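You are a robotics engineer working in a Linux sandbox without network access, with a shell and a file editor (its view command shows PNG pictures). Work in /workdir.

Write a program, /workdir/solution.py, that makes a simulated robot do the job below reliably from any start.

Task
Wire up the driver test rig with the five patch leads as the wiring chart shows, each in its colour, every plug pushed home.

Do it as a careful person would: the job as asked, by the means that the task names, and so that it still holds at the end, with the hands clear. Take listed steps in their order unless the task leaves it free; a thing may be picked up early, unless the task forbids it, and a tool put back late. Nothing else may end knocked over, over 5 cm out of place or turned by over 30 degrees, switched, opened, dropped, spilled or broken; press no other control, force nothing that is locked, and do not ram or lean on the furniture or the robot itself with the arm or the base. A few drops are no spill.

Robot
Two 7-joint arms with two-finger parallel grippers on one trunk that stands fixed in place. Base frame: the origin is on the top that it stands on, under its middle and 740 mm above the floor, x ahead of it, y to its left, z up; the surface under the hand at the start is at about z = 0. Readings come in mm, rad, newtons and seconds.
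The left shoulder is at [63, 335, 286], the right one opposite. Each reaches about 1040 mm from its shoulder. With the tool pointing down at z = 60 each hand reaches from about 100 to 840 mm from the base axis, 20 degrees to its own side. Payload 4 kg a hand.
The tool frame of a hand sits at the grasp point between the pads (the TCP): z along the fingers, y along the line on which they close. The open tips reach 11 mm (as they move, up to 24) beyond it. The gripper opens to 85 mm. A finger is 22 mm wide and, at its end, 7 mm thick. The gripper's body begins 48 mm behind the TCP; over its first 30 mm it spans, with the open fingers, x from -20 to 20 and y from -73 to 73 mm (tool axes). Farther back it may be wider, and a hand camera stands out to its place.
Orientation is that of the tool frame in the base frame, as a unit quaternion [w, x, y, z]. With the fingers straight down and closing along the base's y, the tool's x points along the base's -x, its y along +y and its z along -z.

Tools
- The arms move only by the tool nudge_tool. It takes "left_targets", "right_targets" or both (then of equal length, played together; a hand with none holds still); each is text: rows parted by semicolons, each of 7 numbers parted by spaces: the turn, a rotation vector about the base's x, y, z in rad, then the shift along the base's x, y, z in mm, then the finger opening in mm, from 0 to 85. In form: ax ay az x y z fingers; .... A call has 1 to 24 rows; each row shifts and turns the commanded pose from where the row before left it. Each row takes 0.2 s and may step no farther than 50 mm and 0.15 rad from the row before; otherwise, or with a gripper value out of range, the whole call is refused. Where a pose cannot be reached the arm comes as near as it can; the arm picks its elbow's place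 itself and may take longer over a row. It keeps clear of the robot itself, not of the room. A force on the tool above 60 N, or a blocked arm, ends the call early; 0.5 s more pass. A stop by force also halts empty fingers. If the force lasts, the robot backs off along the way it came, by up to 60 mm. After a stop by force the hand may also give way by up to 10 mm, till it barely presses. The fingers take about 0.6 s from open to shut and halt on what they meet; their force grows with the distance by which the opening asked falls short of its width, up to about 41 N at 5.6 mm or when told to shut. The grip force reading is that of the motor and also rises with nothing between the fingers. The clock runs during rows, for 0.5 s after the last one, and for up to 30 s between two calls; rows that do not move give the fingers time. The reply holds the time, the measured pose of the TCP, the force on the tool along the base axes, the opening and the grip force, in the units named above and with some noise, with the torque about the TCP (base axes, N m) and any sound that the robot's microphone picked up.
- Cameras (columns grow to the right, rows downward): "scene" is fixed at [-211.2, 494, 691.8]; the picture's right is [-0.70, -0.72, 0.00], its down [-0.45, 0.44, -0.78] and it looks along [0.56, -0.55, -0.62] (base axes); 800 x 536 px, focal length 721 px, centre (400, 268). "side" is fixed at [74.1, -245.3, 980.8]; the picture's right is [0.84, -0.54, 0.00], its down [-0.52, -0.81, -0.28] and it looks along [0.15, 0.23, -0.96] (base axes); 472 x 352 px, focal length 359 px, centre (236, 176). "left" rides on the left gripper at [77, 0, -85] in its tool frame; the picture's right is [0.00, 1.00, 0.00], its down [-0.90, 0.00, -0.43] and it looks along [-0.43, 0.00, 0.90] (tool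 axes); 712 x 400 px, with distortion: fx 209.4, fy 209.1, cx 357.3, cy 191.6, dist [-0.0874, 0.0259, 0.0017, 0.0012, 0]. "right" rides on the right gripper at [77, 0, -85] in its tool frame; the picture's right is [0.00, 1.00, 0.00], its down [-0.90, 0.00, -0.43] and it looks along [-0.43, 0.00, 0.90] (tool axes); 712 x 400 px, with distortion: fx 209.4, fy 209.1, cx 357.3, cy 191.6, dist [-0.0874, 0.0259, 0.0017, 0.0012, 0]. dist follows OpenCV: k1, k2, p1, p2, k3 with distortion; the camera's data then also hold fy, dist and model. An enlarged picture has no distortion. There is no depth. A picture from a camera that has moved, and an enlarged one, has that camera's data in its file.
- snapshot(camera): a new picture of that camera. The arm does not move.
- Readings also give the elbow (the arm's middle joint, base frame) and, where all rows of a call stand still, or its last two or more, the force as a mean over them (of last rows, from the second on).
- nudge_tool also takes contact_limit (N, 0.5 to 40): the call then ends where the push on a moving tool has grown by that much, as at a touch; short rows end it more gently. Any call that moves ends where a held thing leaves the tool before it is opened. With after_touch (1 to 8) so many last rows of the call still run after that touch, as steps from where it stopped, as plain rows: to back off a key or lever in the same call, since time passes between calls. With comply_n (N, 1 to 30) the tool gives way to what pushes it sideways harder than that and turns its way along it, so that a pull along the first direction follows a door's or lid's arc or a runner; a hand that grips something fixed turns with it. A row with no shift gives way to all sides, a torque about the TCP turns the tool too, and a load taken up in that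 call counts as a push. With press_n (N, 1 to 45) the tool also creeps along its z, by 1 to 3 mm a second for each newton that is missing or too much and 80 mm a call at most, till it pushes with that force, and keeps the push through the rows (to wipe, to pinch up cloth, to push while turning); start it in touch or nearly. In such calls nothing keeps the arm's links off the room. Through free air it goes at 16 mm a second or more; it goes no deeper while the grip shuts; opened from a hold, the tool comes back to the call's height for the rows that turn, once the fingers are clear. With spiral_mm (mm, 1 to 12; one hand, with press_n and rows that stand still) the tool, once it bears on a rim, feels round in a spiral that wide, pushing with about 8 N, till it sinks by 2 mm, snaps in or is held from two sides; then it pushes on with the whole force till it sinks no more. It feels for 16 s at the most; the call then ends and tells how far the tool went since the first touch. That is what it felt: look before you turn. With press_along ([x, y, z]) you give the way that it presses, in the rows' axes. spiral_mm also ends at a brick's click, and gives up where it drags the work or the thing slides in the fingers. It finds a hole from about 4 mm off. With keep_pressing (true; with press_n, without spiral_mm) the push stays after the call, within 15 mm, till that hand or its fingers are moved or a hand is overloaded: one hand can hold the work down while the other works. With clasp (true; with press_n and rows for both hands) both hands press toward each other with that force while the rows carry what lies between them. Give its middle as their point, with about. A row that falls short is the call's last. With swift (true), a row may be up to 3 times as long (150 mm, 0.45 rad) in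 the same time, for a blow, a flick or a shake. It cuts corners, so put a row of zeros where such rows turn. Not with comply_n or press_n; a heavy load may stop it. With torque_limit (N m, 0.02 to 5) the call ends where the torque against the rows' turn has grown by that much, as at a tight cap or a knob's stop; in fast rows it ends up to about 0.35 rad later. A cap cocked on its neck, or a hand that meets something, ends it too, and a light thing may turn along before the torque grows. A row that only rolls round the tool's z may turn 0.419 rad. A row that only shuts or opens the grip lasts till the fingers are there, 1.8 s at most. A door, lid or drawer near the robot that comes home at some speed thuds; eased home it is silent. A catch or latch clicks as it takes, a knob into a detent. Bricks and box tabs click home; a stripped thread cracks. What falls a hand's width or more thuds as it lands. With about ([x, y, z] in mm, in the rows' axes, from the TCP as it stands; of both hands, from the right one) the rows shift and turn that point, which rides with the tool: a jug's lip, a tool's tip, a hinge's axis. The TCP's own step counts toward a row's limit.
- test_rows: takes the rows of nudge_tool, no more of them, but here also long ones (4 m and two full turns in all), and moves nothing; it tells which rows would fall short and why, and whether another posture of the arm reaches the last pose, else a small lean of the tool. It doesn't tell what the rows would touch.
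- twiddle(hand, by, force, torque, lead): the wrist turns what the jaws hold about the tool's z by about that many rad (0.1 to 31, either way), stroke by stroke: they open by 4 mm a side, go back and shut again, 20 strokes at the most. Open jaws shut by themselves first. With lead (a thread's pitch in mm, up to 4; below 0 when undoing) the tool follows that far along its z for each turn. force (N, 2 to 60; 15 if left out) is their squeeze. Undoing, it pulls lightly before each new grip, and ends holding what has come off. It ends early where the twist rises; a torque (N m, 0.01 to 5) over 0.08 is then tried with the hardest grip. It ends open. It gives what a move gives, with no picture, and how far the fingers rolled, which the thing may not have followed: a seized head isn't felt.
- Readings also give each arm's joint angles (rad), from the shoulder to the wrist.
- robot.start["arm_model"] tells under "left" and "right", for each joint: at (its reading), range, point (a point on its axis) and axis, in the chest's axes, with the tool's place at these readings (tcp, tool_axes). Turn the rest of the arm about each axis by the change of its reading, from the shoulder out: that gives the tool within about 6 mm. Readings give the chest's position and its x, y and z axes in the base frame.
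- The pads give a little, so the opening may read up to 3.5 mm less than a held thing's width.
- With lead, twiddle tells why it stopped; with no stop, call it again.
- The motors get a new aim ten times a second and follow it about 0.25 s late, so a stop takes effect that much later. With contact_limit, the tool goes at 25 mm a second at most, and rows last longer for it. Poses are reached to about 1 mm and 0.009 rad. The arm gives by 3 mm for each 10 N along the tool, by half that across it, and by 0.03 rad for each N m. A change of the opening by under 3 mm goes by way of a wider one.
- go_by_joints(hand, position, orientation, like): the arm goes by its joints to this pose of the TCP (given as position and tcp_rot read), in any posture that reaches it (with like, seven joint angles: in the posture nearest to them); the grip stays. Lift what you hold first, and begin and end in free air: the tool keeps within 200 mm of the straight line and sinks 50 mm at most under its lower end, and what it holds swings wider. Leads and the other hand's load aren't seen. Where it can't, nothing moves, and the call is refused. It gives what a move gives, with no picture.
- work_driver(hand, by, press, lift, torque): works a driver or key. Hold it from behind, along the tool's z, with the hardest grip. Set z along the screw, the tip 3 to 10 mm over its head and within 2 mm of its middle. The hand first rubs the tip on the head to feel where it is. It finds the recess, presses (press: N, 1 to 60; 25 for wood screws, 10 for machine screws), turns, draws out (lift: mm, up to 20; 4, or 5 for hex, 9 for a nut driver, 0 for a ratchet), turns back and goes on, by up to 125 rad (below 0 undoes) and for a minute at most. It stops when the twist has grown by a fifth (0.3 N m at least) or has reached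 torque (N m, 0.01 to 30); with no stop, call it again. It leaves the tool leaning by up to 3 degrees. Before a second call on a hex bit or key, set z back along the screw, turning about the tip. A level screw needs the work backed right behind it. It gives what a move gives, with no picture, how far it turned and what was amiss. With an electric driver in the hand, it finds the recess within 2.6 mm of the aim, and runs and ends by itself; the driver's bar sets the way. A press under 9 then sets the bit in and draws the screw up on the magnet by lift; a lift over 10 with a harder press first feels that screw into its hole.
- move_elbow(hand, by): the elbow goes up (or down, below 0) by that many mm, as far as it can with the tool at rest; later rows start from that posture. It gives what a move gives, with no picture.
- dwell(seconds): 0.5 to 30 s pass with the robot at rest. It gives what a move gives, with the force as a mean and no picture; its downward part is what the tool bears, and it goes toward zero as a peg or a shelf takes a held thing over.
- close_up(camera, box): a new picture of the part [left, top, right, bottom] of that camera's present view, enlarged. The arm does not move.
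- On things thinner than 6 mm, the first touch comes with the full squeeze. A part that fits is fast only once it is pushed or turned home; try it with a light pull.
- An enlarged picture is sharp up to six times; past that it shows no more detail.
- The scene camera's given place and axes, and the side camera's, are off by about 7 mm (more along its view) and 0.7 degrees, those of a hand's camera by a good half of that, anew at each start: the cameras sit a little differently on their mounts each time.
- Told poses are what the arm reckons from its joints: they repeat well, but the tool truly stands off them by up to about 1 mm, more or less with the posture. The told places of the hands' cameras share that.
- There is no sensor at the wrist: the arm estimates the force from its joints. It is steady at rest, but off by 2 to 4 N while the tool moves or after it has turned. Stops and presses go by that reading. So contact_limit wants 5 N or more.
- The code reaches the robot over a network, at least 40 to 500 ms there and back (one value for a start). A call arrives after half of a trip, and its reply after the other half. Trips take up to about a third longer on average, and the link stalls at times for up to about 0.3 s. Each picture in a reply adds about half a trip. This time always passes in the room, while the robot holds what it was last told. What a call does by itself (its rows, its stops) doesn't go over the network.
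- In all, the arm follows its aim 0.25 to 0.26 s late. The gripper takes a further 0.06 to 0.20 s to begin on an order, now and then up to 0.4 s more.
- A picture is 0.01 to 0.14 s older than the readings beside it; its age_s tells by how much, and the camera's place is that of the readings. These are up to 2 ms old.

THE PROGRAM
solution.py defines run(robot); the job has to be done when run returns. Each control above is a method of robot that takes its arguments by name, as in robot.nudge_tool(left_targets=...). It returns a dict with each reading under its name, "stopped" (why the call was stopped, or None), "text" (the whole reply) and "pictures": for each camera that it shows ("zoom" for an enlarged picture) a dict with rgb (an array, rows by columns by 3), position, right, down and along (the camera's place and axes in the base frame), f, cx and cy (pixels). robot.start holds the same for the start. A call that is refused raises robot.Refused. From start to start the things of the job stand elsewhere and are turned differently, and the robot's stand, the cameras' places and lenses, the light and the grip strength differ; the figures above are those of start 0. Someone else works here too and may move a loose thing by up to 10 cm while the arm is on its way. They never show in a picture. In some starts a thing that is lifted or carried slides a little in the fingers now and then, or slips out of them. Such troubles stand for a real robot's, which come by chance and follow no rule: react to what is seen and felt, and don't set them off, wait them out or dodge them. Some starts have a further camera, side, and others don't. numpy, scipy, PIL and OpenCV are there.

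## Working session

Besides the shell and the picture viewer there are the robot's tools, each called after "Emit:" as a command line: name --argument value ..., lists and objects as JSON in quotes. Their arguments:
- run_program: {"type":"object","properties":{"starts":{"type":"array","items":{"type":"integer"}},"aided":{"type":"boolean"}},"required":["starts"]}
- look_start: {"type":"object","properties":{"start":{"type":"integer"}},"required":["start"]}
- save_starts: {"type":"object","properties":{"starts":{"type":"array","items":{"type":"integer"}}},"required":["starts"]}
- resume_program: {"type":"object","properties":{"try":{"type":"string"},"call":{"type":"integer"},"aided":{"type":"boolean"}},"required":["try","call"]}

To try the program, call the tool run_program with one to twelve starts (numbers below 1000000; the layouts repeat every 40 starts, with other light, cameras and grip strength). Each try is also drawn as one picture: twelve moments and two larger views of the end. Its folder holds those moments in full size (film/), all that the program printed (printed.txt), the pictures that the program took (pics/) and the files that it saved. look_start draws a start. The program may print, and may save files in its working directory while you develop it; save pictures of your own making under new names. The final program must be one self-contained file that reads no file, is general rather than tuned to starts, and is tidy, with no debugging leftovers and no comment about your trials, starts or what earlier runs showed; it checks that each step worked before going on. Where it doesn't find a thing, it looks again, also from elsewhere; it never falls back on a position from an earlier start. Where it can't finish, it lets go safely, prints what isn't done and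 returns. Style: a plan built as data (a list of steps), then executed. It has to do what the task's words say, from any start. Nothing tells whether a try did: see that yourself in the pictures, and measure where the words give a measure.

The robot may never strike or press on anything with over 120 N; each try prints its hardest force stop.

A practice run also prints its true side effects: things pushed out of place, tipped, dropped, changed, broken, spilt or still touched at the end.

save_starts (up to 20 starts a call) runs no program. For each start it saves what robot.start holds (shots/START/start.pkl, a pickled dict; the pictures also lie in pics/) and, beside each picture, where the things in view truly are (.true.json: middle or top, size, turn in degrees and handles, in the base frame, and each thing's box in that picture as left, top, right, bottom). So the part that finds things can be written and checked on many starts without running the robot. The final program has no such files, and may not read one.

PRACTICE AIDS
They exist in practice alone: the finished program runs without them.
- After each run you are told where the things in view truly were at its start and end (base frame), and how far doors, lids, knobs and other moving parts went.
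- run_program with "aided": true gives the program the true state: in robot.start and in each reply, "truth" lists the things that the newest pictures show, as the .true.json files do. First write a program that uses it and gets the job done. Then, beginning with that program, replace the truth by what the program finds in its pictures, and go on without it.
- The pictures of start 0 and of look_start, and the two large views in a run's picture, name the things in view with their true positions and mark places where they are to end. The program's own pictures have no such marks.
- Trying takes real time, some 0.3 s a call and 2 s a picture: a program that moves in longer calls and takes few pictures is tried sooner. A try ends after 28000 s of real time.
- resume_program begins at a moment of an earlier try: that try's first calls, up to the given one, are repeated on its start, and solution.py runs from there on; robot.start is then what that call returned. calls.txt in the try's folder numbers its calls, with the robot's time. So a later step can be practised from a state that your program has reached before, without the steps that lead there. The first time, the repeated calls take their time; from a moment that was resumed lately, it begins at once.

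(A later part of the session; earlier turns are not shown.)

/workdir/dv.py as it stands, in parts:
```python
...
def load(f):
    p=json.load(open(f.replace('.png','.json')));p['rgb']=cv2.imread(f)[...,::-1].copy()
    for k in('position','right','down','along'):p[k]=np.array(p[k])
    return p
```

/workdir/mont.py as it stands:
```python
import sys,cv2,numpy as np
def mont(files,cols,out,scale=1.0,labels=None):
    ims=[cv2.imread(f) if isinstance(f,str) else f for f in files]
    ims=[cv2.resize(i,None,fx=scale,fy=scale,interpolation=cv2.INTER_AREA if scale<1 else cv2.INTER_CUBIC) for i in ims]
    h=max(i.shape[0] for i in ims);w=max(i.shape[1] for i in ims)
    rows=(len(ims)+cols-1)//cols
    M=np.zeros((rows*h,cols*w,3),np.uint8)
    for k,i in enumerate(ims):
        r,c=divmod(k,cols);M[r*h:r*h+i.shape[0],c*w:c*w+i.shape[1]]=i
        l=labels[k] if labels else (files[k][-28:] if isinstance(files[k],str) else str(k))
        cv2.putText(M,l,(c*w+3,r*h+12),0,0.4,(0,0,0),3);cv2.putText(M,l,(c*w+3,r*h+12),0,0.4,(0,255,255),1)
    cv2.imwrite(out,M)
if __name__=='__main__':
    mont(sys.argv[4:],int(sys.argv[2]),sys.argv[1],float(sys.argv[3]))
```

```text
l 34.2 [336.  14. 200.  45.   0.   0.] [ 0.7  0.  -0.3] [ 1.   0.4  0.2  1.8 -0.1  1.   1.6] [148. 203. 677.] None
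l 38.3 [440. 400. 310.  90.   0.   0.] [-0.5  0.2 -0.3] [-0.2  0.2 -0.   1.6  0.   1.3  1.8] [139. 351. 699.] None
r 43.7 [ 336. -116.  250.  360.    0.    0.] [-1.5 -0.1  0.6] [ 0.1  0.2 -0.7  1.9  0.2  1.1  2.3] [ 147. -328.  698.] None
r 46.1 [ 351. -116.  130.  360.   25.    0.] [-0.7 -1.6  0.8] [ 0.9  0.3 -0.1  2.4  1.1  0.4  1.2] [ 143. -243.  689.] None
r 49.6 [351.  74. 130. 360.  25.   0.] [-0.8 -1.4  0.8] [ 1.   0.6 -0.2  1.8  0.8  0.8  1.3] [ 178. -138.  641.] None
r 53.0 [396. -10. 230. 360.  20.   0.] [-0.7 -1.1  1.4] [ 0.7  0.3 -0.4  1.8  0.5  0.9  1.8] [ 168. -251.  685.] None
r 55.4 [426. -10. 250. 360.  40.   0.] [-0.9 -0.8  1.2] [ 0.9  0.3 -0.2  2.   1.   0.8  1.3] [ 139. -238.  689.] None

start 36: the program ran to its end; ended at 52 s after 39 calls; force stops 0; side effects: none; picture: runs/007_start36/film.png
truly, at the start (base frame, mm): red patch lead middle [224.0, 151.0, 2.0]; red banana plug middle [162.0, 233.0, 6.0], turned 15.0 degrees; red banana plug middle [202.0, 244.0, 6.0], turned 15.0 degrees; yellow patch lead middle [344.0, -12.0, 4.0]; yellow banana plug middle [331.0, 103.0, 6.0], turned -7.0 degrees; yellow banana plug middle [376.0, 97.0, 6.0], turned -1.0 degrees; black patch lead middle [253.0, -273.0, 2.0]; black banana plug middle [229.0, -161.0, 6.0], turned 1.0 degrees; black banana plug middle [271.0, -160.0, 6.0], turned 1.0 degrees; blue patch lead middle [327.0, 10.0, 3.0]; blue banana plug middle [250.0, 93.0, 6.0], turned 29.0 degrees; blue banana plug middle [285.0, 117.0, 6.0], turned 34.0 degrees; green patch lead middle [389.0, -242.0, 2.0]; green banana plug middle [332.0, -143.0, 6.0], turned 19.0 degrees; green banana plug middle [372.0, -129.0, 6.0], turned 19.0 degrees; wiring chart middle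 [649.0, -10.0, 133.0], turned -90.0 degrees
truly, at the end (base frame, mm): red patch lead middle [224.0, 151.0, 2.0]; red banana plug middle [162.0, 233.0, 6.0], turned 15.0 degrees; red banana plug middle [202.0, 244.0, 6.0], turned 15.0 degrees; yellow patch lead middle [344.0, -12.0, 4.0]; yellow banana plug middle [331.0, 103.0, 6.0], turned -7.0 degrees; yellow banana plug middle [376.0, 97.0, 6.0], turned -1.0 degrees; black patch lead middle [253.0, -273.0, 2.0]; black banana plug middle [229.0, -161.0, 6.0], turned 1.0 degrees; black banana plug middle [271.0, -160.0, 6.0], turned 1.0 degrees; blue patch lead middle [327.0, 10.0, 3.0]; blue banana plug middle [250.0, 93.0, 6.0], turned 29.0 degrees; blue banana plug middle [285.0, 117.0, 6.0], turned 34.0 degrees; green patch lead middle [389.0, -242.0, 2.0]; green banana plug middle [332.0, -143.0, 6.0], turned 19.0 degrees; green banana plug middle [372.0, -129.0, 6.0], turned 19.0 degrees; wiring chart middle [649.0, -10.0, 133.0], turned -90.0 degrees
r 7.9 [ 420. -370.  320.  180.    0.    0.] [ 0.   0.1 -0.4] [-0.2  0.1 -0.1  1.7  0.   1.3  0.1] [ 114. -348.  703.] None
l 11.7 [275.  30. 310.   0.  -3.   0.] [ 0.1  0.1 -0.3] [ 0.9  0.2 -0.1  1.6 -0.   1.3  2.2] [113. 275. 700.] None
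l 14.2 [351. 144. 130.   0.  25.   0.] [-0.3 -0.1 -0.1] [1.3 0.3 0.6 2.4 0.8 0.2 1.6] [ 96. 217. 690.] None
l 16.4 [ 351. -116.  130.    0.   25.    0.] [ 0.   0.  -0.2] [1.4 0.6 0.2 1.7 0.4 0.7 1.6] [115.  87. 625.] None
l 18.0 [396. -10. 230.   0.  20.   0.] [-0.3  0.6  0. ] [1.1 0.3 0.1 1.8 0.3 0.9 2. ] [134. 211. 683.] None
l 19.4 [426. -10. 250.   0.  40.   0.] [0.  0.3 0.1] [1.4 0.3 0.4 1.9 0.8 0.7 1.5] [ 89. 194. 683.] None
l 21.2 [336.  14. 150.   0.   0.   0.] [-0.8 -0.4  1.2] [ 0.8  0.4 -0.   1.8  0.   0.9  2.3] [183. 198. 666.] None
l 24.0 [334. 128. 125.  83.   0.   0.] [-0.1 -0.1  0. ] [ 0.9  0.4  0.4  2.1 -0.2  0.7  1.3] [154. 210. 678.] None
l 26.9 [ 229. -136.  125.   91.    0.    0.] [-0.5 -0.2 -0.2] [ 1.5  0.6  0.4  1.6 -0.3  0.9  0.6] [ 92.  78. 621.] None
l 28.9 [238. 115. 125. 119.   0.   0.] [0.1 0.2 0.2] [ 1.3  0.3  0.6  2.3 -0.3  0.6  0.5] [ 92. 221. 691.] None
l 30.8 [ 324. -119.  125.  109.    0.    0.] [ 0.3  0.9 -0.3] [ 1.3  0.7  0.5  1.5 -0.4  1.   0.5] [135.  64. 603.] None
l 34.0 [336.  14. 200.  45.   0.   0.] [-0.3 -0.3  0.6] [ 1.   0.4  0.2  1.8 -0.1  1.   1.6] [146. 201. 677.] None
l 37.9 [440. 400. 310.  90.   0.   0.] [ 0.1 -0.3  0.1] [-0.2  0.2 -0.   1.6  0.   1.3  1.8] [140. 352. 698.] None
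r 43.1 [ 336. -116.  250.  360.    0.    0.] [-1.4 -1.1  0.9] [ 0.1  0.2 -0.7  1.9  0.2  1.1  2.3] [ 149. -331.  697.] None
r 45.0 [ 351. -116.  130.  360.   25.    0.] [-0.7 -1.2  0.8] [ 0.9  0.3 -0.1  2.4  1.   0.4  1.3] [ 143. -243.  689.] None
r 47.6 [351.  74. 130. 360.  25.   0.] [ 0.3 -1.1  0.6] [ 1.   0.6 -0.2  1.8  0.8  0.8  1.3] [ 183. -139.  640.] None
r 49.2 [396. -10. 230. 360.  20.   0.] [-0.4 -1.3  1.3] [ 0.6  0.3 -0.4  1.8  0.5  0.9  1.8] [ 170. -254.  685.] None
r 51.4 [426. -10. 250. 360.  40.   0.] [-1.3 -1.2  0.9] [ 0.9  0.3 -0.2  2.   1.   0.8  1.3] [ 141. -238.  688.] None
```

```bash
cd /workdir; cat > ld.py <<'E'
import pickle,numpy as np,glob
def pics(run,tag=None):
    out=[]
    for name,t,k,r,last in pickle.load(open(run+'/log.pkl','rb')):
        if name in('close_up','snapshot') and (tag is None or t==tag):
            p=dict(list(r['pictures'].values())[0]);p['tag']=t;p['hand']=k['camera'];p['last']=last;p['truth']=r.get('truth');out.append(p)
    return out
def bgr(p): return np.ascontiguousarray(p['rgb'][...,::-1])
E
python3 - <<'E'
import sys;sys.path.insert(0,'/workdir')
from ld import *;from mont import mont
P=pics('/workdir/runs/007_start22')
mont([bgr(p) for p in P],4,'/workdir/tmp/m.png',0.6,[p['tag']+p['hand'] for p in P])
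print({k:v for k,v in P[2].items() if k not in('rgb','last','truth')})
E
```

```text
{'position': array([238.2, 169.1, 173.7]), 'right': array([-9.e-04,  1.e+00, -4.e-04]), 'down': array([0.6357, 0.0008, 0.772 ]), 'along': array([ 7.720e-01,  4.000e-04, -6.357e-01]), 'f': 504.2, 'cx': 548.7, 'cy': 346.0, 'age_s': 0.031, 'tag': 'rig', 'hand': 'left'}
```

View /workdir/tmp/m.png

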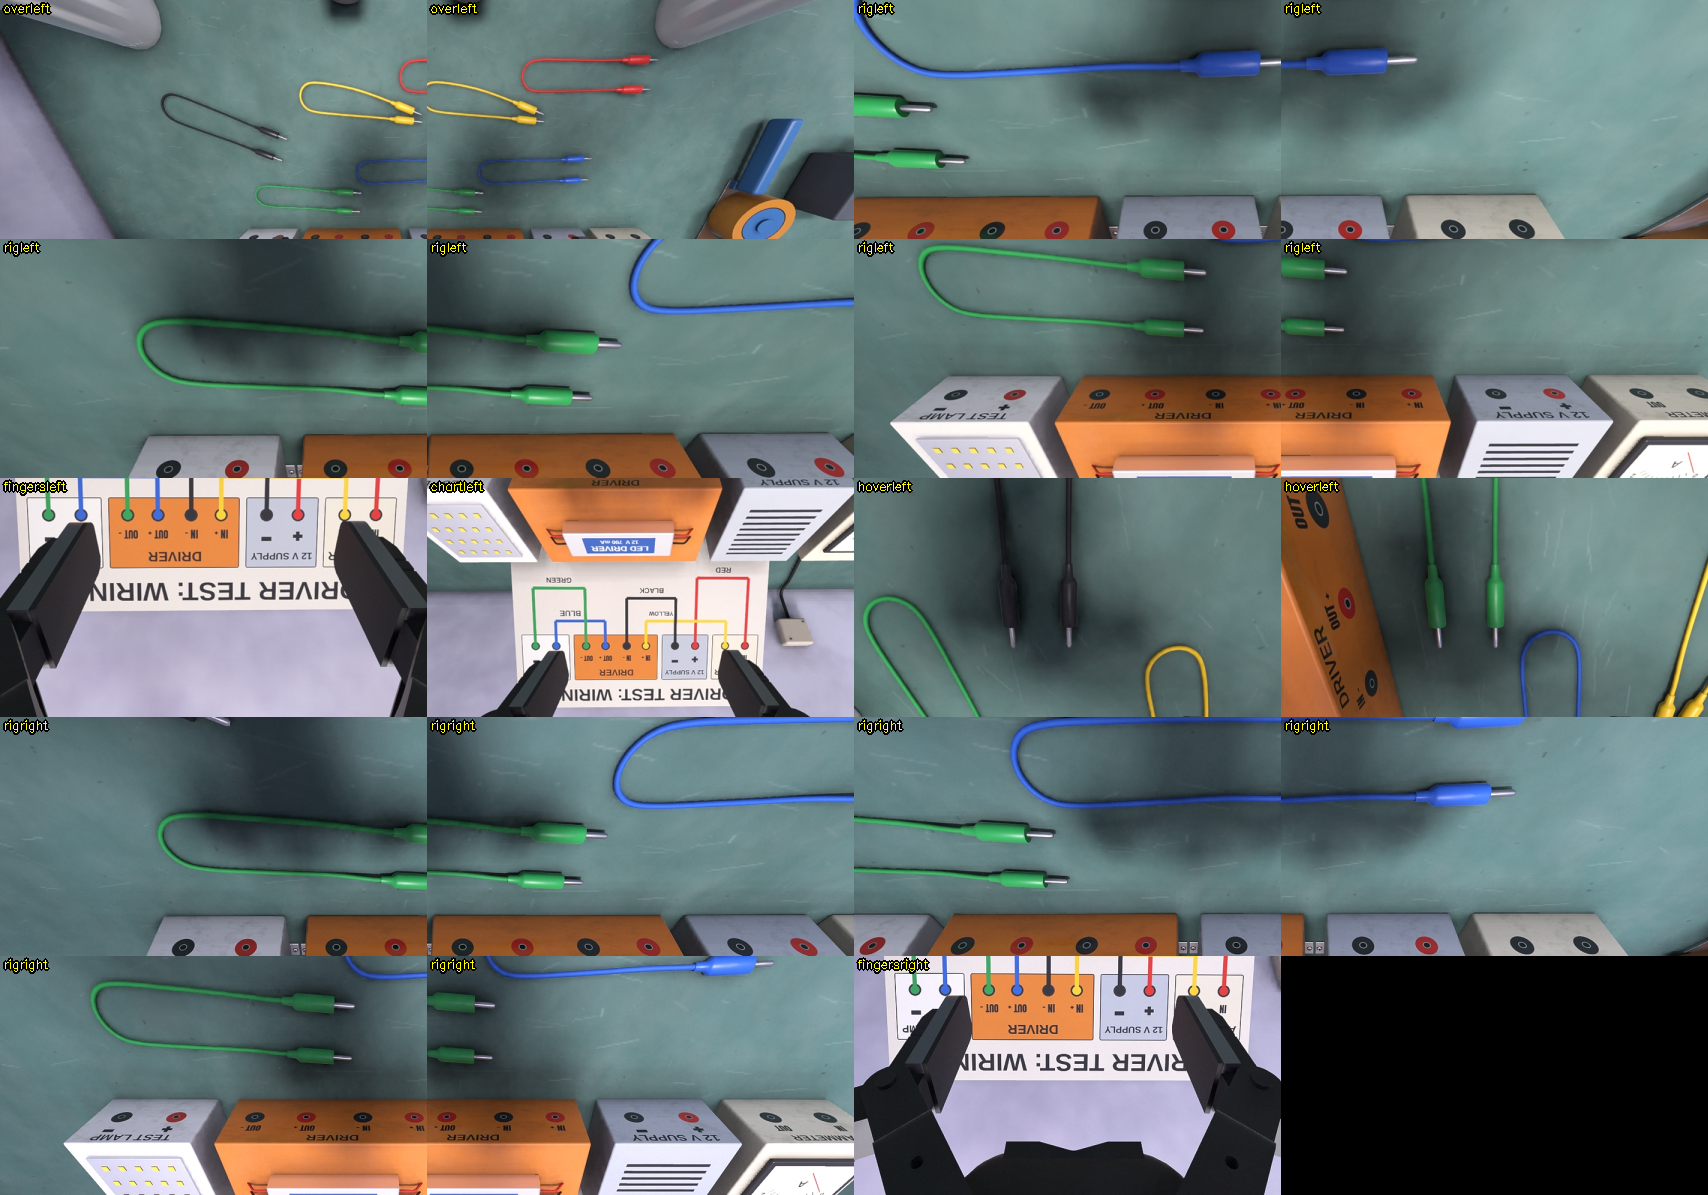

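```bash
cd /workdir; python3 - <<'E'
import json,glob,collections
C=collections.Counter()
for s in range(40):
    for f in glob.glob(f'shots/{s}/pics/*.true.json'):
        t=[t for t in json.load(open(f))['things'] if t['name']=='wiring chart']
        if t: C[(tuple(t[0]['centre'][:2]),t[0]['yaw'])]+=1;break
print(C)
import sys
from ld import *;from mont import mont
import cv2
ims=[]
for s in (1,6,18,32):
    P=pics(f'runs/007_start{s}','fingers')
    for p in P: ims.append(np.clip((bgr(p)/255.)**0.6*255,0,255).astype('u1')[:300])
mont(ims,2,'tmp/m.png',1.1)
E
```

```text
Counter({((649.0, -10.0), -90.0): 16, ((649.0, -110.0), -90.0): 5, ((599.0, -60.0), -90.0): 3, ((649.0, -60.0), -90.0): 3, ((649.0, -11.0), -90.0): 1, ((641.0, 31.0), -90.0): 1, ((599.0, 90.0), -90.0): 1, ((639.0, -109.0), -89.0): 1, ((643.0, -18.0), -91.0): 1, ((642.0, 23.0), -91.0): 1, ((595.0, -68.0), -91.0): 1, ((643.0, -6.0), -88.0): 1, ((645.0, -13.0), -91.0): 1, ((641.0, -20.0), -91.0): 1, ((650.0, -25.0), -90.0): 1, ((593.0, -69.0), -89.0): 1, ((641.0, 42.0), -90.0): 1})
```

View /workdir/tmp/m.png

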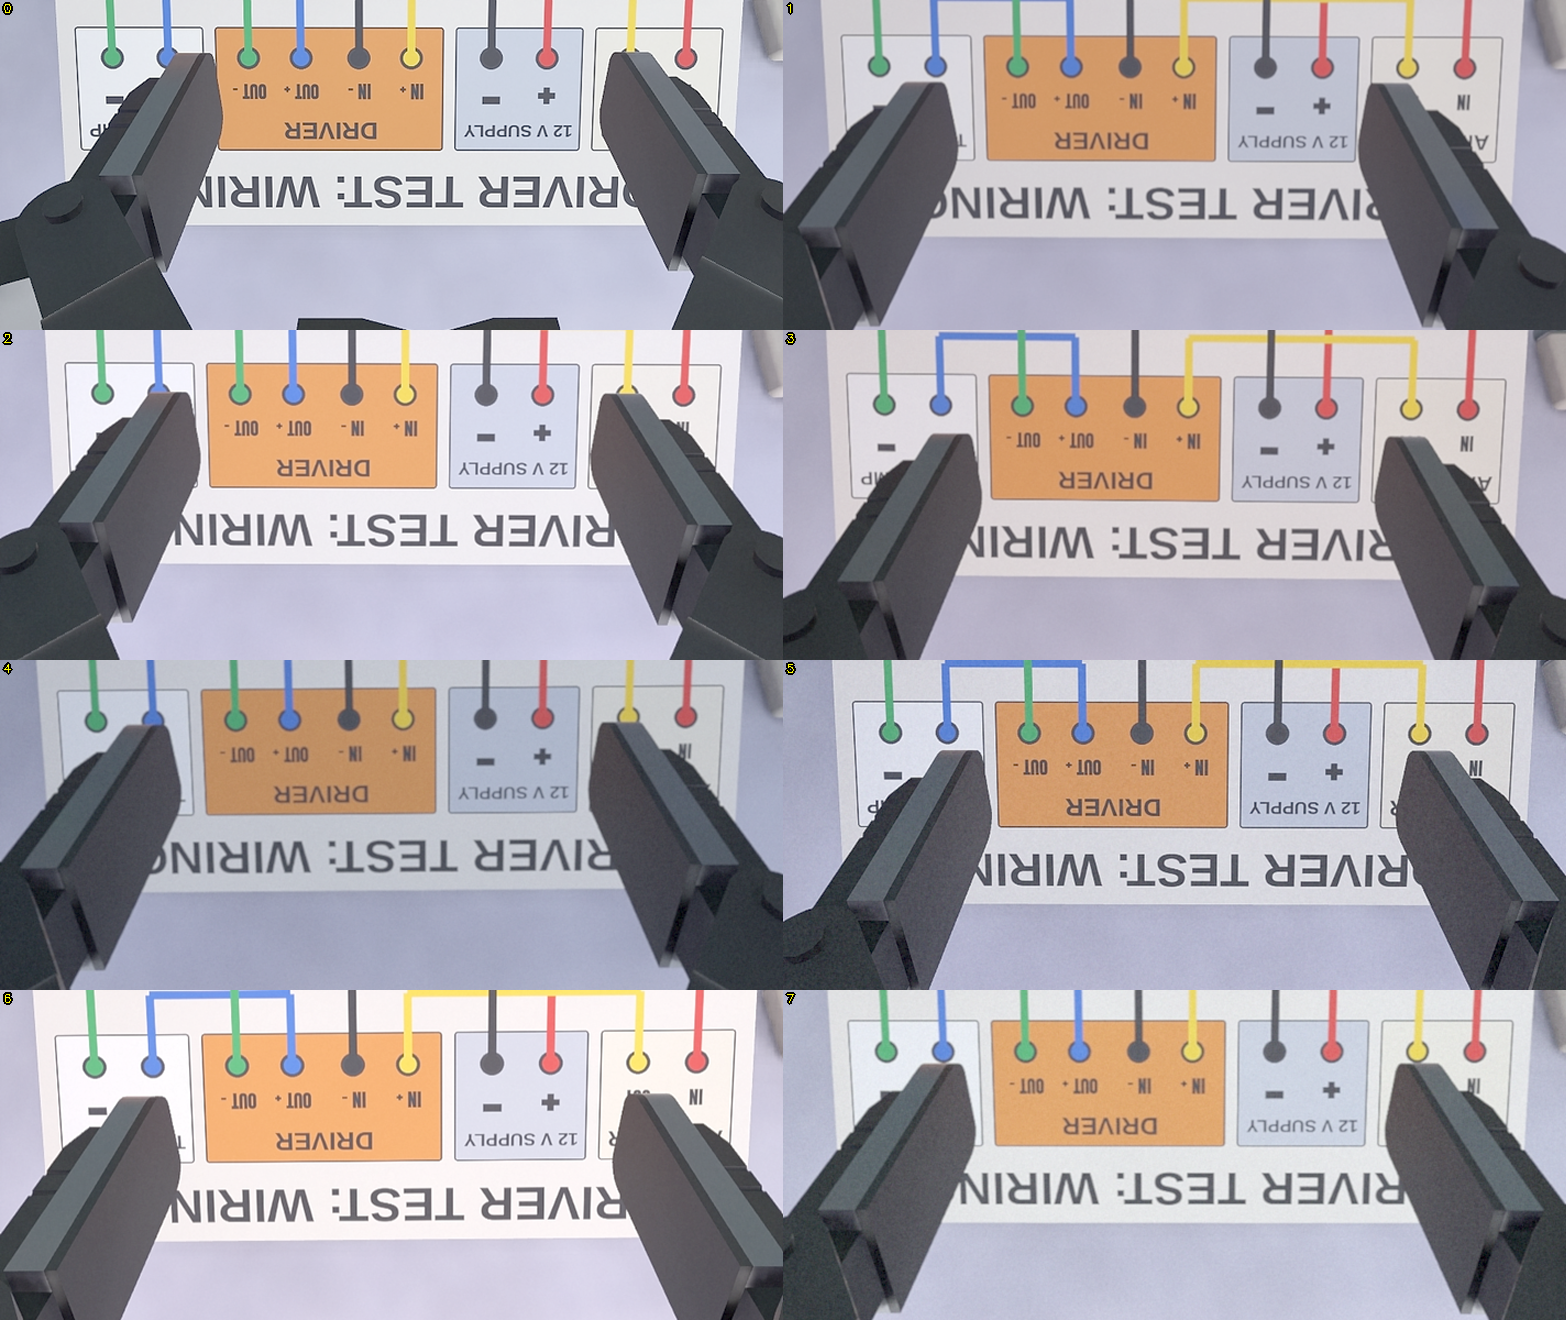

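```bash
cd /workdir; python3 - <<'E'
from ld import *
from scipy.spatial.transform import Rotation as Rot
def qmat(q): return Rot.from_quat([q[1],q[2],q[3],q[0]]).as_matrix()
for s in (1,6,8,14,18,22,24):
  for h in('left','right'):
    P=[p for p in pics(f'runs/007_start{s}') if p['hand']==h]
    M=[];T=[]
    for p in P:
        R=qmat(p['last'][h+'_tcp_rot']);M.append(R.T@np.array([p['right'],p['down'],p['along']]).T);T.append(R.T@(p['position']-np.array(p['last'][h+'_position'])))
    M=np.array(M);T=np.array(T)
    print(s,h,np.round(M.mean(0)[:,2],4),np.round(M.mean(0)[:,0],4),np.round(T.mean(0),2),np.round(T.std(0),2),[round(P[k]['f'],1) for k in(0,-1)],P[0]['cx'],P[0]['cy'])
E
```

```text
1 left [-4.316e-01  7.000e-04  9.021e-01] [ 1.6e-03  1.0e+00 -1.0e-04] [ 7.742e+01  5.000e-02 -8.417e+01] [0.6  0.69 0.33] [334.3, 463.8] 612.8 333.5
1 right [-0.4305  0.0016  0.9026] [ 0.0013  1.     -0.0012] [ 77.81  -0.4  -85.44] [0.11 0.24 0.17] [504.2, 517.5] 548.7 346.0
6 left [-0.4317 -0.0024  0.902 ] [-0.0011  1.      0.0022] [ 76.66   0.27 -84.1 ] [0.39 0.36 0.24] [334.3, 463.8] 612.8 333.5
6 right [-0.4315 -0.0033  0.9021] [-0.0012  1.      0.0031] [ 76.15   0.53 -84.59] [0.1  0.37 0.3 ] [504.2, 517.5] 548.7 346.0
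8 left [-0.4307 -0.001   0.9025] [5.0e-04 1.0e+00 1.3e-03] [ 7.673e+01  4.000e-02 -8.396e+01] [0.34 0.51 0.38] [334.3, 463.8] 612.8 333.5
8 right [-0.4298 -0.0014  0.9029] [2.0e-04 1.0e+00 1.6e-03] [ 7.553e+01  3.000e-02 -8.441e+01] [0.38 0.6  0.34] [504.2, 517.5] 548.7 346.0
14 left [-0.4307  0.0016  0.9025] [ 0.0013  1.     -0.0011] [ 76.42  -0.16 -84.31] [0.14 0.34 0.36] [334.3, 463.8] 612.8 333.5
14 right [-0.4314  0.0015  0.9022] [ 0.0011  1.     -0.0012] [ 75.7    0.18 -84.64] [0.29 0.28 0.37] [504.2, 517.5] 548.7 346.0
18 left [-4.297e-01  6.000e-04  9.030e-01] [-5.e-04  1.e+00 -8.e-04] [ 77.21  -0.45 -84.11] [0.36 0.47 0.21] [334.3, 463.8] 612.8 333.5
18 right [-4.285e-01  3.000e-04  9.036e-01] [-9.e-04  1.e+00 -7.e-04] [ 76.8   -0.64 -84.77] [0.27 0.24 0.41] [504.2, 517.5] 548.7 346.0
22 left [-0.4315 -0.0014  0.9021] [1.0e-04 1.0e+00 1.6e-03] [ 77.29  -0.42 -84.18] [0.3  0.36 0.2 ] [334.3, 463.8] 612.8 333.5
22 right [-0.432  -0.0011  0.9019] [2.0e-04 1.0e+00 1.3e-03] [ 76.25  -1.27 -82.67] [0.17 0.19 0.24] [504.2, 517.5] 548.7 346.0
24 left [-4.316e-01 -2.000e-04  9.021e-01] [8.e-04 1.e+00 6.e-04] [ 76.86   0.41 -84.2 ] [0.35 0.31 0.19] [334.3, 463.8] 612.8 333.5
24 right [-4.318e-01  2.000e-04  9.020e-01] [1.4e-03 1.0e+00 4.0e-04] [ 76.63   1.4  -84.78] [0.14 0.16 0.43] [504.2, 517.5] 548.7 346.0
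```

```bash
cd /workdir; python3 - <<'E'
from ld import *
import pickle
from scipy.spatial.transform import Rotation as Rot
np.set_printoptions(precision=2,suppress=True,linewidth=200)
def qmat(q): return Rot.from_quat([q[1],q[2],q[3],q[0]]).as_matrix()
for s in (1,22,24):
  d=pickle.load(open(f'shots/{s}/start.pkl','rb'))
  for h in('left','right'):
    p=d['pictures'][h];R=qmat(d[h+'_tcp_rot']);print('start',s,h,R.T@(p['position']-np.array(d[h+'_position'])),np.round(R.T@p['along']*1000))
    if s==1 and h=='right': continue
    for p in [p for p in pics(f'runs/007_start{s}') if p['hand']==h][:7]:
        R=qmat(p['last'][h+'_tcp_rot']);print('   ',p['last'][h+'_position'],p['position'],R.T@(p['position']-np.array(p['last'][h+'_position'])),np.round(R.T@p['along']*1000),np.round(R.T@p['right']*1000))
E
cat runs/007_start22/calls.txt | head -12
```

```text
start 1 left [ 77.   -0.2 -84.2] [-430.    1.  902.]
    [274.4, 29.5, 310.6] [202.3  29.4 398.8] [ 76.75  -0.12 -84.18] [-429.    2.  903.] [   3. 1000.   -1.]
    [274.4, 29.5, 310.6] [202.3  29.4 398.7] [ 76.75  -0.12 -84.08] [-429.    3.  903.] [   3. 1000.   -1.]
    [351.0, 44.1, 130.5] [245.3  43.6 173.9] [ 77.88  -0.12 -83.61] [-432.    2.  902.] [   2. 1000.   -1.]
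    [351.0, 44.1, 130.5] [245.4  43.6 173.9] [ 77.79  -0.12 -83.57] [-432.    2.  902.] [   2. 1000.   -1.]
    [351.0, -215.8, 129.6] [ 245.1 -215.7  173.6] [ 77.81   0.74 -84.24] [-434.   -5.  901.] [  -1. 1000.    5.]
    [351.0, -215.8, 129.6] [ 245.  -215.6  173.9] [ 77.77   0.84 -84.55] [-435.   -6.  901.] [  -2. 1000.    6.]
    [395.0, -109.2, 230.1] [ 293.8 -109.6  282.9] [ 77.15  -0.82 -84.12] [-432.    5.  902.] [   3. 1000.   -5.]
start 1 right [ 78.3   -0.04 -85.  ] [-430.    1.  903.]
start 22 left [ 77.23  -0.5  -83.95] [-432.   -2.  902.]
    [274.8, 30.1, 309.8] [202.1  29.6 397.8] [ 77.18  -0.35 -84.1 ] [-432.   -1.  902.] [  -1. 1000.    1.]
    [274.8, 30.1, 309.8] [202.2  29.7 397.9] [ 77.08  -0.25 -84.21] [-432.   -2.  902.] [  -1. 1000.    1.]
    [343.6, 170.0, 129.9] [238.2 169.1 173.7] [ 77.11  -0.77 -84.15] [-432.   -1.  902.] [   1. 1000.    2.]
    [343.6, 170.0, 129.9] [238.3 169.  173.8] [ 76.98  -0.87 -84.2 ] [-433.   -1.  902.] [   2. 1000.    2.]
    [344.2, -83.2, 130.3] [238.3 -84.  173.8] [ 77.49  -0.48 -84.28] [-431.   -2.  902.] [  -0. 1000.    2.]
    [344.2, -83.2, 130.3] [238.3 -83.9 173.8] [ 77.49  -0.38 -84.28] [-431.   -2.  902.] [  -0. 1000.    2.]
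    [389.0, 22.2, 228.9] [287.7  21.  281.7] [ 76.92  -0.7  -84.46] [-431.   -1.  903.] [  -1. 1000.    1.]
start 22 right [ 76.4   -1.25 -82.6 ] [-431.   -2.  902.]
    [342.7, -82.3, 130.7] [238.6 -83.5 173.5] [ 76.16  -1.2  -82.88] [-432.   -0.  902.] [   1. 1000.    1.]
    [342.7, -82.3, 130.7] [238.6 -83.6 173.6] [ 76.11  -1.3  -82.97] [-432.   -0.  902.] [   1. 1000.    1.]
    [343.5, 106.7, 131.9] [239.6 105.2 174.4] [ 76.1   -1.5  -82.52] [-432.   -1.  902.] [   0. 1000.    1.]
    [343.5, 106.7, 131.9] [239.6 105.2 174.4] [ 76.1   -1.5  -82.52] [-432.   -1.  902.] [   0. 1000.    1.]
    [388.5, 23.0, 231.0] [288.4  21.1 282.2] [ 76.51  -1.23 -82.4 ] [-432.   -2.  902.] [  -1. 1000.    2.]
    [388.5, 23.0, 231.0] [288.4  21.1 282.2] [ 76.51  -1.23 -82.4 ] [-432.   -2.  902.] [  -1. 1000.    2.]
    [418.0, 23.4, 251.3] [306.3  22.8 266.1] [ 76.23  -0.9  -82.97] [-433.   -0.  902.] [   1. 1000.    1.]
start 24 left [ 76.9    0.35 -84.1 ] [-431.   -0.  903.]
    [274.9, 30.0, 310.1] [202.9  30.8 398.4] [ 76.66   0.65 -84.29] [-432.   -1.  902.] [   1. 1000.    1.]
    [274.9, 30.0, 310.1] [203.   30.8 398.3] [ 76.56   0.65 -84.19] [-431.   -1.  902.] [   1. 1000.    1.]
    [351.2, 144.2, 129.5] [245.8 144.4 173.8] [ 77.23   0.39 -84.3 ] [-432.    1.  902.] [   0. 1000.   -0.]
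    [351.2, 144.2, 129.5] [245.7 144.4 174. ] [ 77.24   0.39 -84.53] [-433.    1.  902.] [   0. 1000.   -1.]
    [351.3, -115.5, 130.9] [ 245.8 -115.4  174.9] [ 77.28   0.29 -84.22] [-431.    1.  902.] [   1. 1000.   -0.]
    [351.3, -115.5, 130.9] [ 245.8 -115.4  174.9] [ 77.28   0.29 -84.22] [-431.    1.  902.] [   1. 1000.   -0.]
    [396.0, -10.1, 229.9] [294.8  -9.5 282.3] [ 76.96   0.64 -84.05] [-432.    1.  902.] [   2. 1000.   -1.]
start 24 right [ 76.63   1.07 -84.95] [-431.   -1.  902.]
    [349.9, -117.2, 131.1] [ 245.  -115.9  175.9] [ 76.4    1.35 -84.7 ] [-432.    1.  902.] [   0. 1000.   -1.]
    [349.9, -117.2, 131.1] [ 245.  -115.9  175.7] [ 76.48   1.35 -84.52] [-432.    0.  902.] [   1. 1000.   -0.]
    [350.0, 72.7, 130.2] [244.5  74.5 175.5] [ 76.74   1.67 -85.41] [-432.    1.  902.] [   3. 1000.    1.]
    [350.0, 72.7, 130.2] [244.4  74.4 175.5] [ 76.83   1.57 -85.45] [-432.    1.  902.] [   3. 1000.   -0.]
    [394.6, -10.7, 231.9] [293.6 -10.1 284.8] [ 76.59   1.14 -84.45] [-430.   -0.  903.] [   1. 1000.    1.]
    [394.6, -10.7, 231.9] [293.6  -9.8 284.6] [ 76.66   1.44 -84.26] [-431.   -1.  902.] [   1. 1000.    2.]
    [424.9, -10.4, 251.0] [311.7  -9.2 266.6] [ 76.71   1.3  -84.7 ] [-433.    0.  901.] [   1. 1000.    0.]
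1 7.4 s go_by_joints
2 11.4 s go_by_joints
3 11.5 s close_up
4 11.7 s close_up
5 14.0 s nudge_tool
6 14.2 s close_up
7 14.3 s close_up
8 16.9 s nudge_tool
9 17.0 s close_up
10 17.2 s close_up
11 19.4 s nudge_tool
12 19.5 s close_up
```

```bash
mkdir -p /workdir/src; cd /workdir; cat > src/a_head.py <<'E'
"""Wire up the driver test rig: five patch leads, ten plugs, as the wiring chart shows.

Units are mm and degrees, in the base frame. A pose is (x, y, z, yaw, tilt): the fingers point
down, leaning by tilt toward the heading yaw, and a held plug's pin points along that heading.
Yaw is not wrapped, so it also tells which way round the wrist has turned.
"""
import itertools
import math
from dataclasses import dataclass

import cv2
import numpy as np
from scipy import ndimage, optimize
from scipy.spatial.transform import Rotation

E
cat > src/b_geom.py <<'E'

# ---------------------------------------------------------------- geometry and pictures

def heading(yaw):
    return np.array([math.cos(math.radians(yaw)), math.sin(math.radians(yaw)), 0.0])


def bearing(vector):
    return math.degrees(math.atan2(vector[1], vector[0]))


def wrap(angle):
    return (angle + 180.0) % 360.0 - 180.0


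def attitude(yaw, tilt=0.0):
    return Rotation.from_euler("ZY", [yaw, -tilt], degrees=True).as_matrix() @ np.diag([-1.0, 1.0, -1.0])


def from_quaternion(q):
    return Rotation.from_quat([q[1], q[2], q[3], q[0]]).as_matrix()


def lookup(image, uv):
    """The image's values at these (column, row) places; NaN outside it."""
    uv = np.asarray(uv, np.float32)
    flat = uv.reshape(-1, 2)
    count = len(flat)
    padded = np.resize(flat, (-(-count // 1024), 1024, 2))
    found = cv2.remap(image, padded, None, cv2.INTER_LINEAR, borderValue=(np.nan,) * 4)
    return found.reshape(-1, *image.shape[2:])[:count].reshape(uv.shape[:-1] + image.shape[2:])


def plane_grid(origin, across, down, columns, rows):
    """Points of a plane, laid out like the pixels of a picture."""
    return (np.asarray(origin, float) + np.arange(columns)[None, :, None] * np.asarray(across)
            + np.arange(rows)[:, None, None] * np.asarray(down))


class Mount:
    """Where a hand's camera sits in the tool frame: as told, and as corrected from pictures."""

    def __init__(self, start, hand):
        picture, tool = start["pictures"][hand], from_quaternion(start[hand + "_tcp_rot"])
        self.place = tool.T @ (np.array(picture["position"]) - start[hand + "_position"])
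        self.axes = tool.T @ np.array([picture["right"], picture["down"], picture["along"]]).T
        self.shift, self.turn = np.zeros(3), np.zeros(3)


class View:
    """An enlarged picture of a hand's camera, with the tool's pose when it was taken."""

    def __init__(self, picture, mount):
        self.mount = mount
        self.rgb = picture["rgb"].astype(np.float32)
        self.log = np.log(self.rgb + 6.0)
        self.f, self.centre = picture["f"], np.array([picture["cx"], picture["cy"]])
        self.tool = np.array([picture["right"], picture["down"], picture["along"]]).T @ mount.axes.T
        self.tcp = np.array(picture["position"]) - self.tool @ mount.place

    def camera(self):
        """The camera's place and axes in the tool frame."""
        return self.mount.place + self.mount.shift, self.mount.axes @ Rotation.from_rotvec(self.mount.turn).as_matrix()

    def project_tool(self, points):
        place, axes = self.camera()
        local = (points - place) @ axes
        return self.centre + self.f * local[..., :2] / np.maximum(local[..., 2:], 1e-3)

    def project(self, points):
        return self.project_tool((points - self.tcp) @ self.tool)

    def eye(self):
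        return self.tcp + self.tool @ self.camera()[0]

    def rays(self, uv):
        flat = (np.asarray(uv, float) - self.centre) / self.f
        return np.concatenate([flat, np.ones_like(flat[..., :1])], -1) @ (self.tool @ self.camera()[1]).T

    def on_plane(self, uv, point, normal):
        rays, eye = self.rays(uv), self.eye()
        return eye + rays * (np.dot(point - eye, normal) / (rays @ normal))[..., None]

    def sample(self, points):
        return lookup(self.log, self.project(points))

E
cat > t1.py <<'E'
exec(open('src/a_head.py').read());exec(open('src/b_geom.py').read())
from ld import *
from mont import mont
import pickle
np.set_printoptions(precision=2,suppress=True,linewidth=200)
def mounts(s):
    d=pickle.load(open(f'shots/{s}/start.pkl','rb'));return {h:Mount(d,h) for h in('left','right')}
S=(1,6,8,14,18,22,24,30,32,36)
E
cat > t2.py <<'E'
exec(open('t1.py').read())
def finger_outline(gap):
    y=gap/2
    e=[((11,y+2,10.5),(11,y+5.5,10.5),5),((6,y,11),(-6,y,11),10),((-11,y,4),(-11,y,-22),14)]
    one=np.vstack([np.linspace(a,b,n) for a,b,n in e]);return np.vstack([one,one*[1,-1,1]])
ims=[]
for s in S:
  M=mounts(s)
  for p in pics(f'runs/007_start{s}','fingers'):
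    v=View(p,M[p['hand']]);g=cv2.GaussianBlur(v.rgb.max(2),(0,0),0.8)
    th=0.5*(np.percentile(g,25)+np.percentile(g,60));th=0.3*np.percentile(g,25)+0.45*np.percentile(g,70)
    dark=cv2.morphologyEx((g<th).astype('u1'),cv2.MORPH_OPEN,np.ones((5,5),'u1'))
    sdf=(ndimage.distance_transform_edt(1-dark)-0.5)*(1-dark)-(ndimage.distance_transform_edt(dark)-0.5)*dark;sdf=cv2.GaussianBlur(sdf.astype('f'),(0,0),1)
    O=finger_outline(p['last'][p['hand']+'_finger_gap'])
    def res(d): return np.nan_to_num(lookup(sdf,v.project_tool(O-d)),nan=20)
    G=np.array(list(itertools.product(np.arange(-12,12.1,1.),repeat=3)))
    c=np.minimum(np.abs(res(G[:,None])),5).mean(1);d=G[c.argmin()]
    r=optimize.least_squares(res,d,loss='cauchy',f_scale=1,diff_step=None,jac=lambda x:np.array([(res(x+.1*e)-res(x-.1*e))/.2 for e in np.eye(3)]).T)
    print(s,p['hand'],round(th),r.x,np.round(np.median(abs(r.fun)),2),np.round(r.fun[[0,4,5,14,15,28,29,33,34,43,44,57]],1))
    im=np.clip((bgr(p)/255.)**0.6*255,0,255).astype('u1');im=cv2.resize(im,None,fx=2,fy=2)
    for q in v.project_tool(O-r.x): cv2.circle(im,(int(q[0]*2+1),int(q[1]*2+1)),1,(0,0,255),-1)
    ims.append(im[40:640])
mont(ims[4:6],1,'tmp/m.png',1)
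E
python3 t2.py
```

```text
1 left 102 [-1.57 -3.89 -7.47] 0.56 [ 6.6  6.6 -0.6 -0.4  0.4  0.9  8.7  8.7 -0.1  0.2  0.2 -0.5]
1 right 101 [-1.62  3.92  2.03] 0.14 [ 8.3  9.2 -0.1 -0.1  0.4 -0.   8.1  8.1 -0.2 -0.1  0.4  0.1]
6 left 109 [-1.75 -0.15 -2.82] 0.44 [ 8.6  9.6  0.4  0.2 -0.2 -0.2  7.4  7.4 -0.7 -0.2  0.4  0.7]
6 right 112 [ 5.86 -0.33  2.18] 0.5 [ 8.3  9.3  0.5  0.4  0.1 -0.1  5.8  6.2 -1.9 -1.1  0.3  0.7]
8 left 106 [-0.08 -1.37 -7.36] 0.74 [ 6.2  7.1 -0.7 -0.9  0.3  1.2  8.6  8.7  0.4  0.   0.4 -1. ]
8 right 111 [-0.65  1.74  2.48] 0.48 [ 9.1  9.1  0.7 -0.1  0.2 -0.4  4.6  7.6 -0.5 -0.2  0.5  0.9]
14 left 92 [-4.92  3.74  3.71] 0.26 [ 7.7  7.7 -1.5  0.1  0.7 -0.1  7.3  9.2  0.  -0.4  0.5 -0. ]
14 right 89 [ 2.06 -2.04 -5.21] 0.21 [ 7.9  7.9  0.1 -0.6  0.3 -0.2  8.   8.   0.  -0.1  0.1  0.3]
18 left 88 [-4.1   2.03  2.42] 1.11 [ 0.5  0.5 -4.4 -3.9  0.9 -0.   2.3  3.3 -0.1  0.2  3.3  2.7]
18 right 108 [ 1.82 -2.09  4.25] 0.45 [ 0.4  0.4 -0.   0.7 -1.4  6.6  0.2  0.3 -4.6 -3.8  0.5  0.3]
22 left 136 [-5.11 -0.03  7.18] 0.77 [ 5.6  6.4 -1.1 -0.6  0.9  1.6  8.6  9.6  0.6  0.3  0.3 -0.7]
22 right 112 [ 6.24 -0.1  -9.09] 0.78 [ 0.5  0.8 -3.8 -3.6  0.7  0.5 -0.2  0.8 -0.  -0.3  3.8  4.4]
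24 left 112 [-0.39  1.98  0.51] 0.88 [ 1.8  0.6 -4.3 -2.5  0.4  0.4  0.9  2.8 -0.2  0.3  3.1  3.4]
24 right 145 [ 3.3  -3.15  4.51] 0.81 [ 4.3  6.2 -1.3 -1.2 -0.6  1.   9.   9.1  1.   0.8  0.4 -0.7]
30 left 91 [-0.16 -1.92 -0.76] 0.49 [ 7.2  8.2 -0.4 -0.4  0.7  0.9  8.3  8.4  0.1  0.2  0.5 -0.3]
30 right 93 [ 4.76  3.12 -2.98] 0.45 [ 6.8  6.8 -0.4 -0.4  0.6  0.9  7.7  7.7 -0.   0.1  0.2 -0.2]
32 left 150 [-1.87 -1.45 10.01] 0.7 [ 5.   7.8 -1.  -1.  -3.6  0.8  9.8 10.8  0.7  0.7 -4.  -0.6]
32 right 113 [-3.3  -2.    3.55] 0.38 [ 5.3  7.5 -0.   0.1  0.5 -0.5  7.6  8.6 -0.1 -0.4  0.3  0.7]
36 left 110 [ 1.84 -2.94 -0.31] 0.27 [ 8.3  9.2 -0.2 -0.2  0.2  0.3  8.3  9.2 -0.3  0.1  0.3 -0.4]
36 right 126 [-1.26 -2.97  0.48] 0.77 [ 8.3  9.3  0.1  0.1 -0.1 -0.3  6.2  6.2 -1.1 -0.6  0.9  1.1]
```

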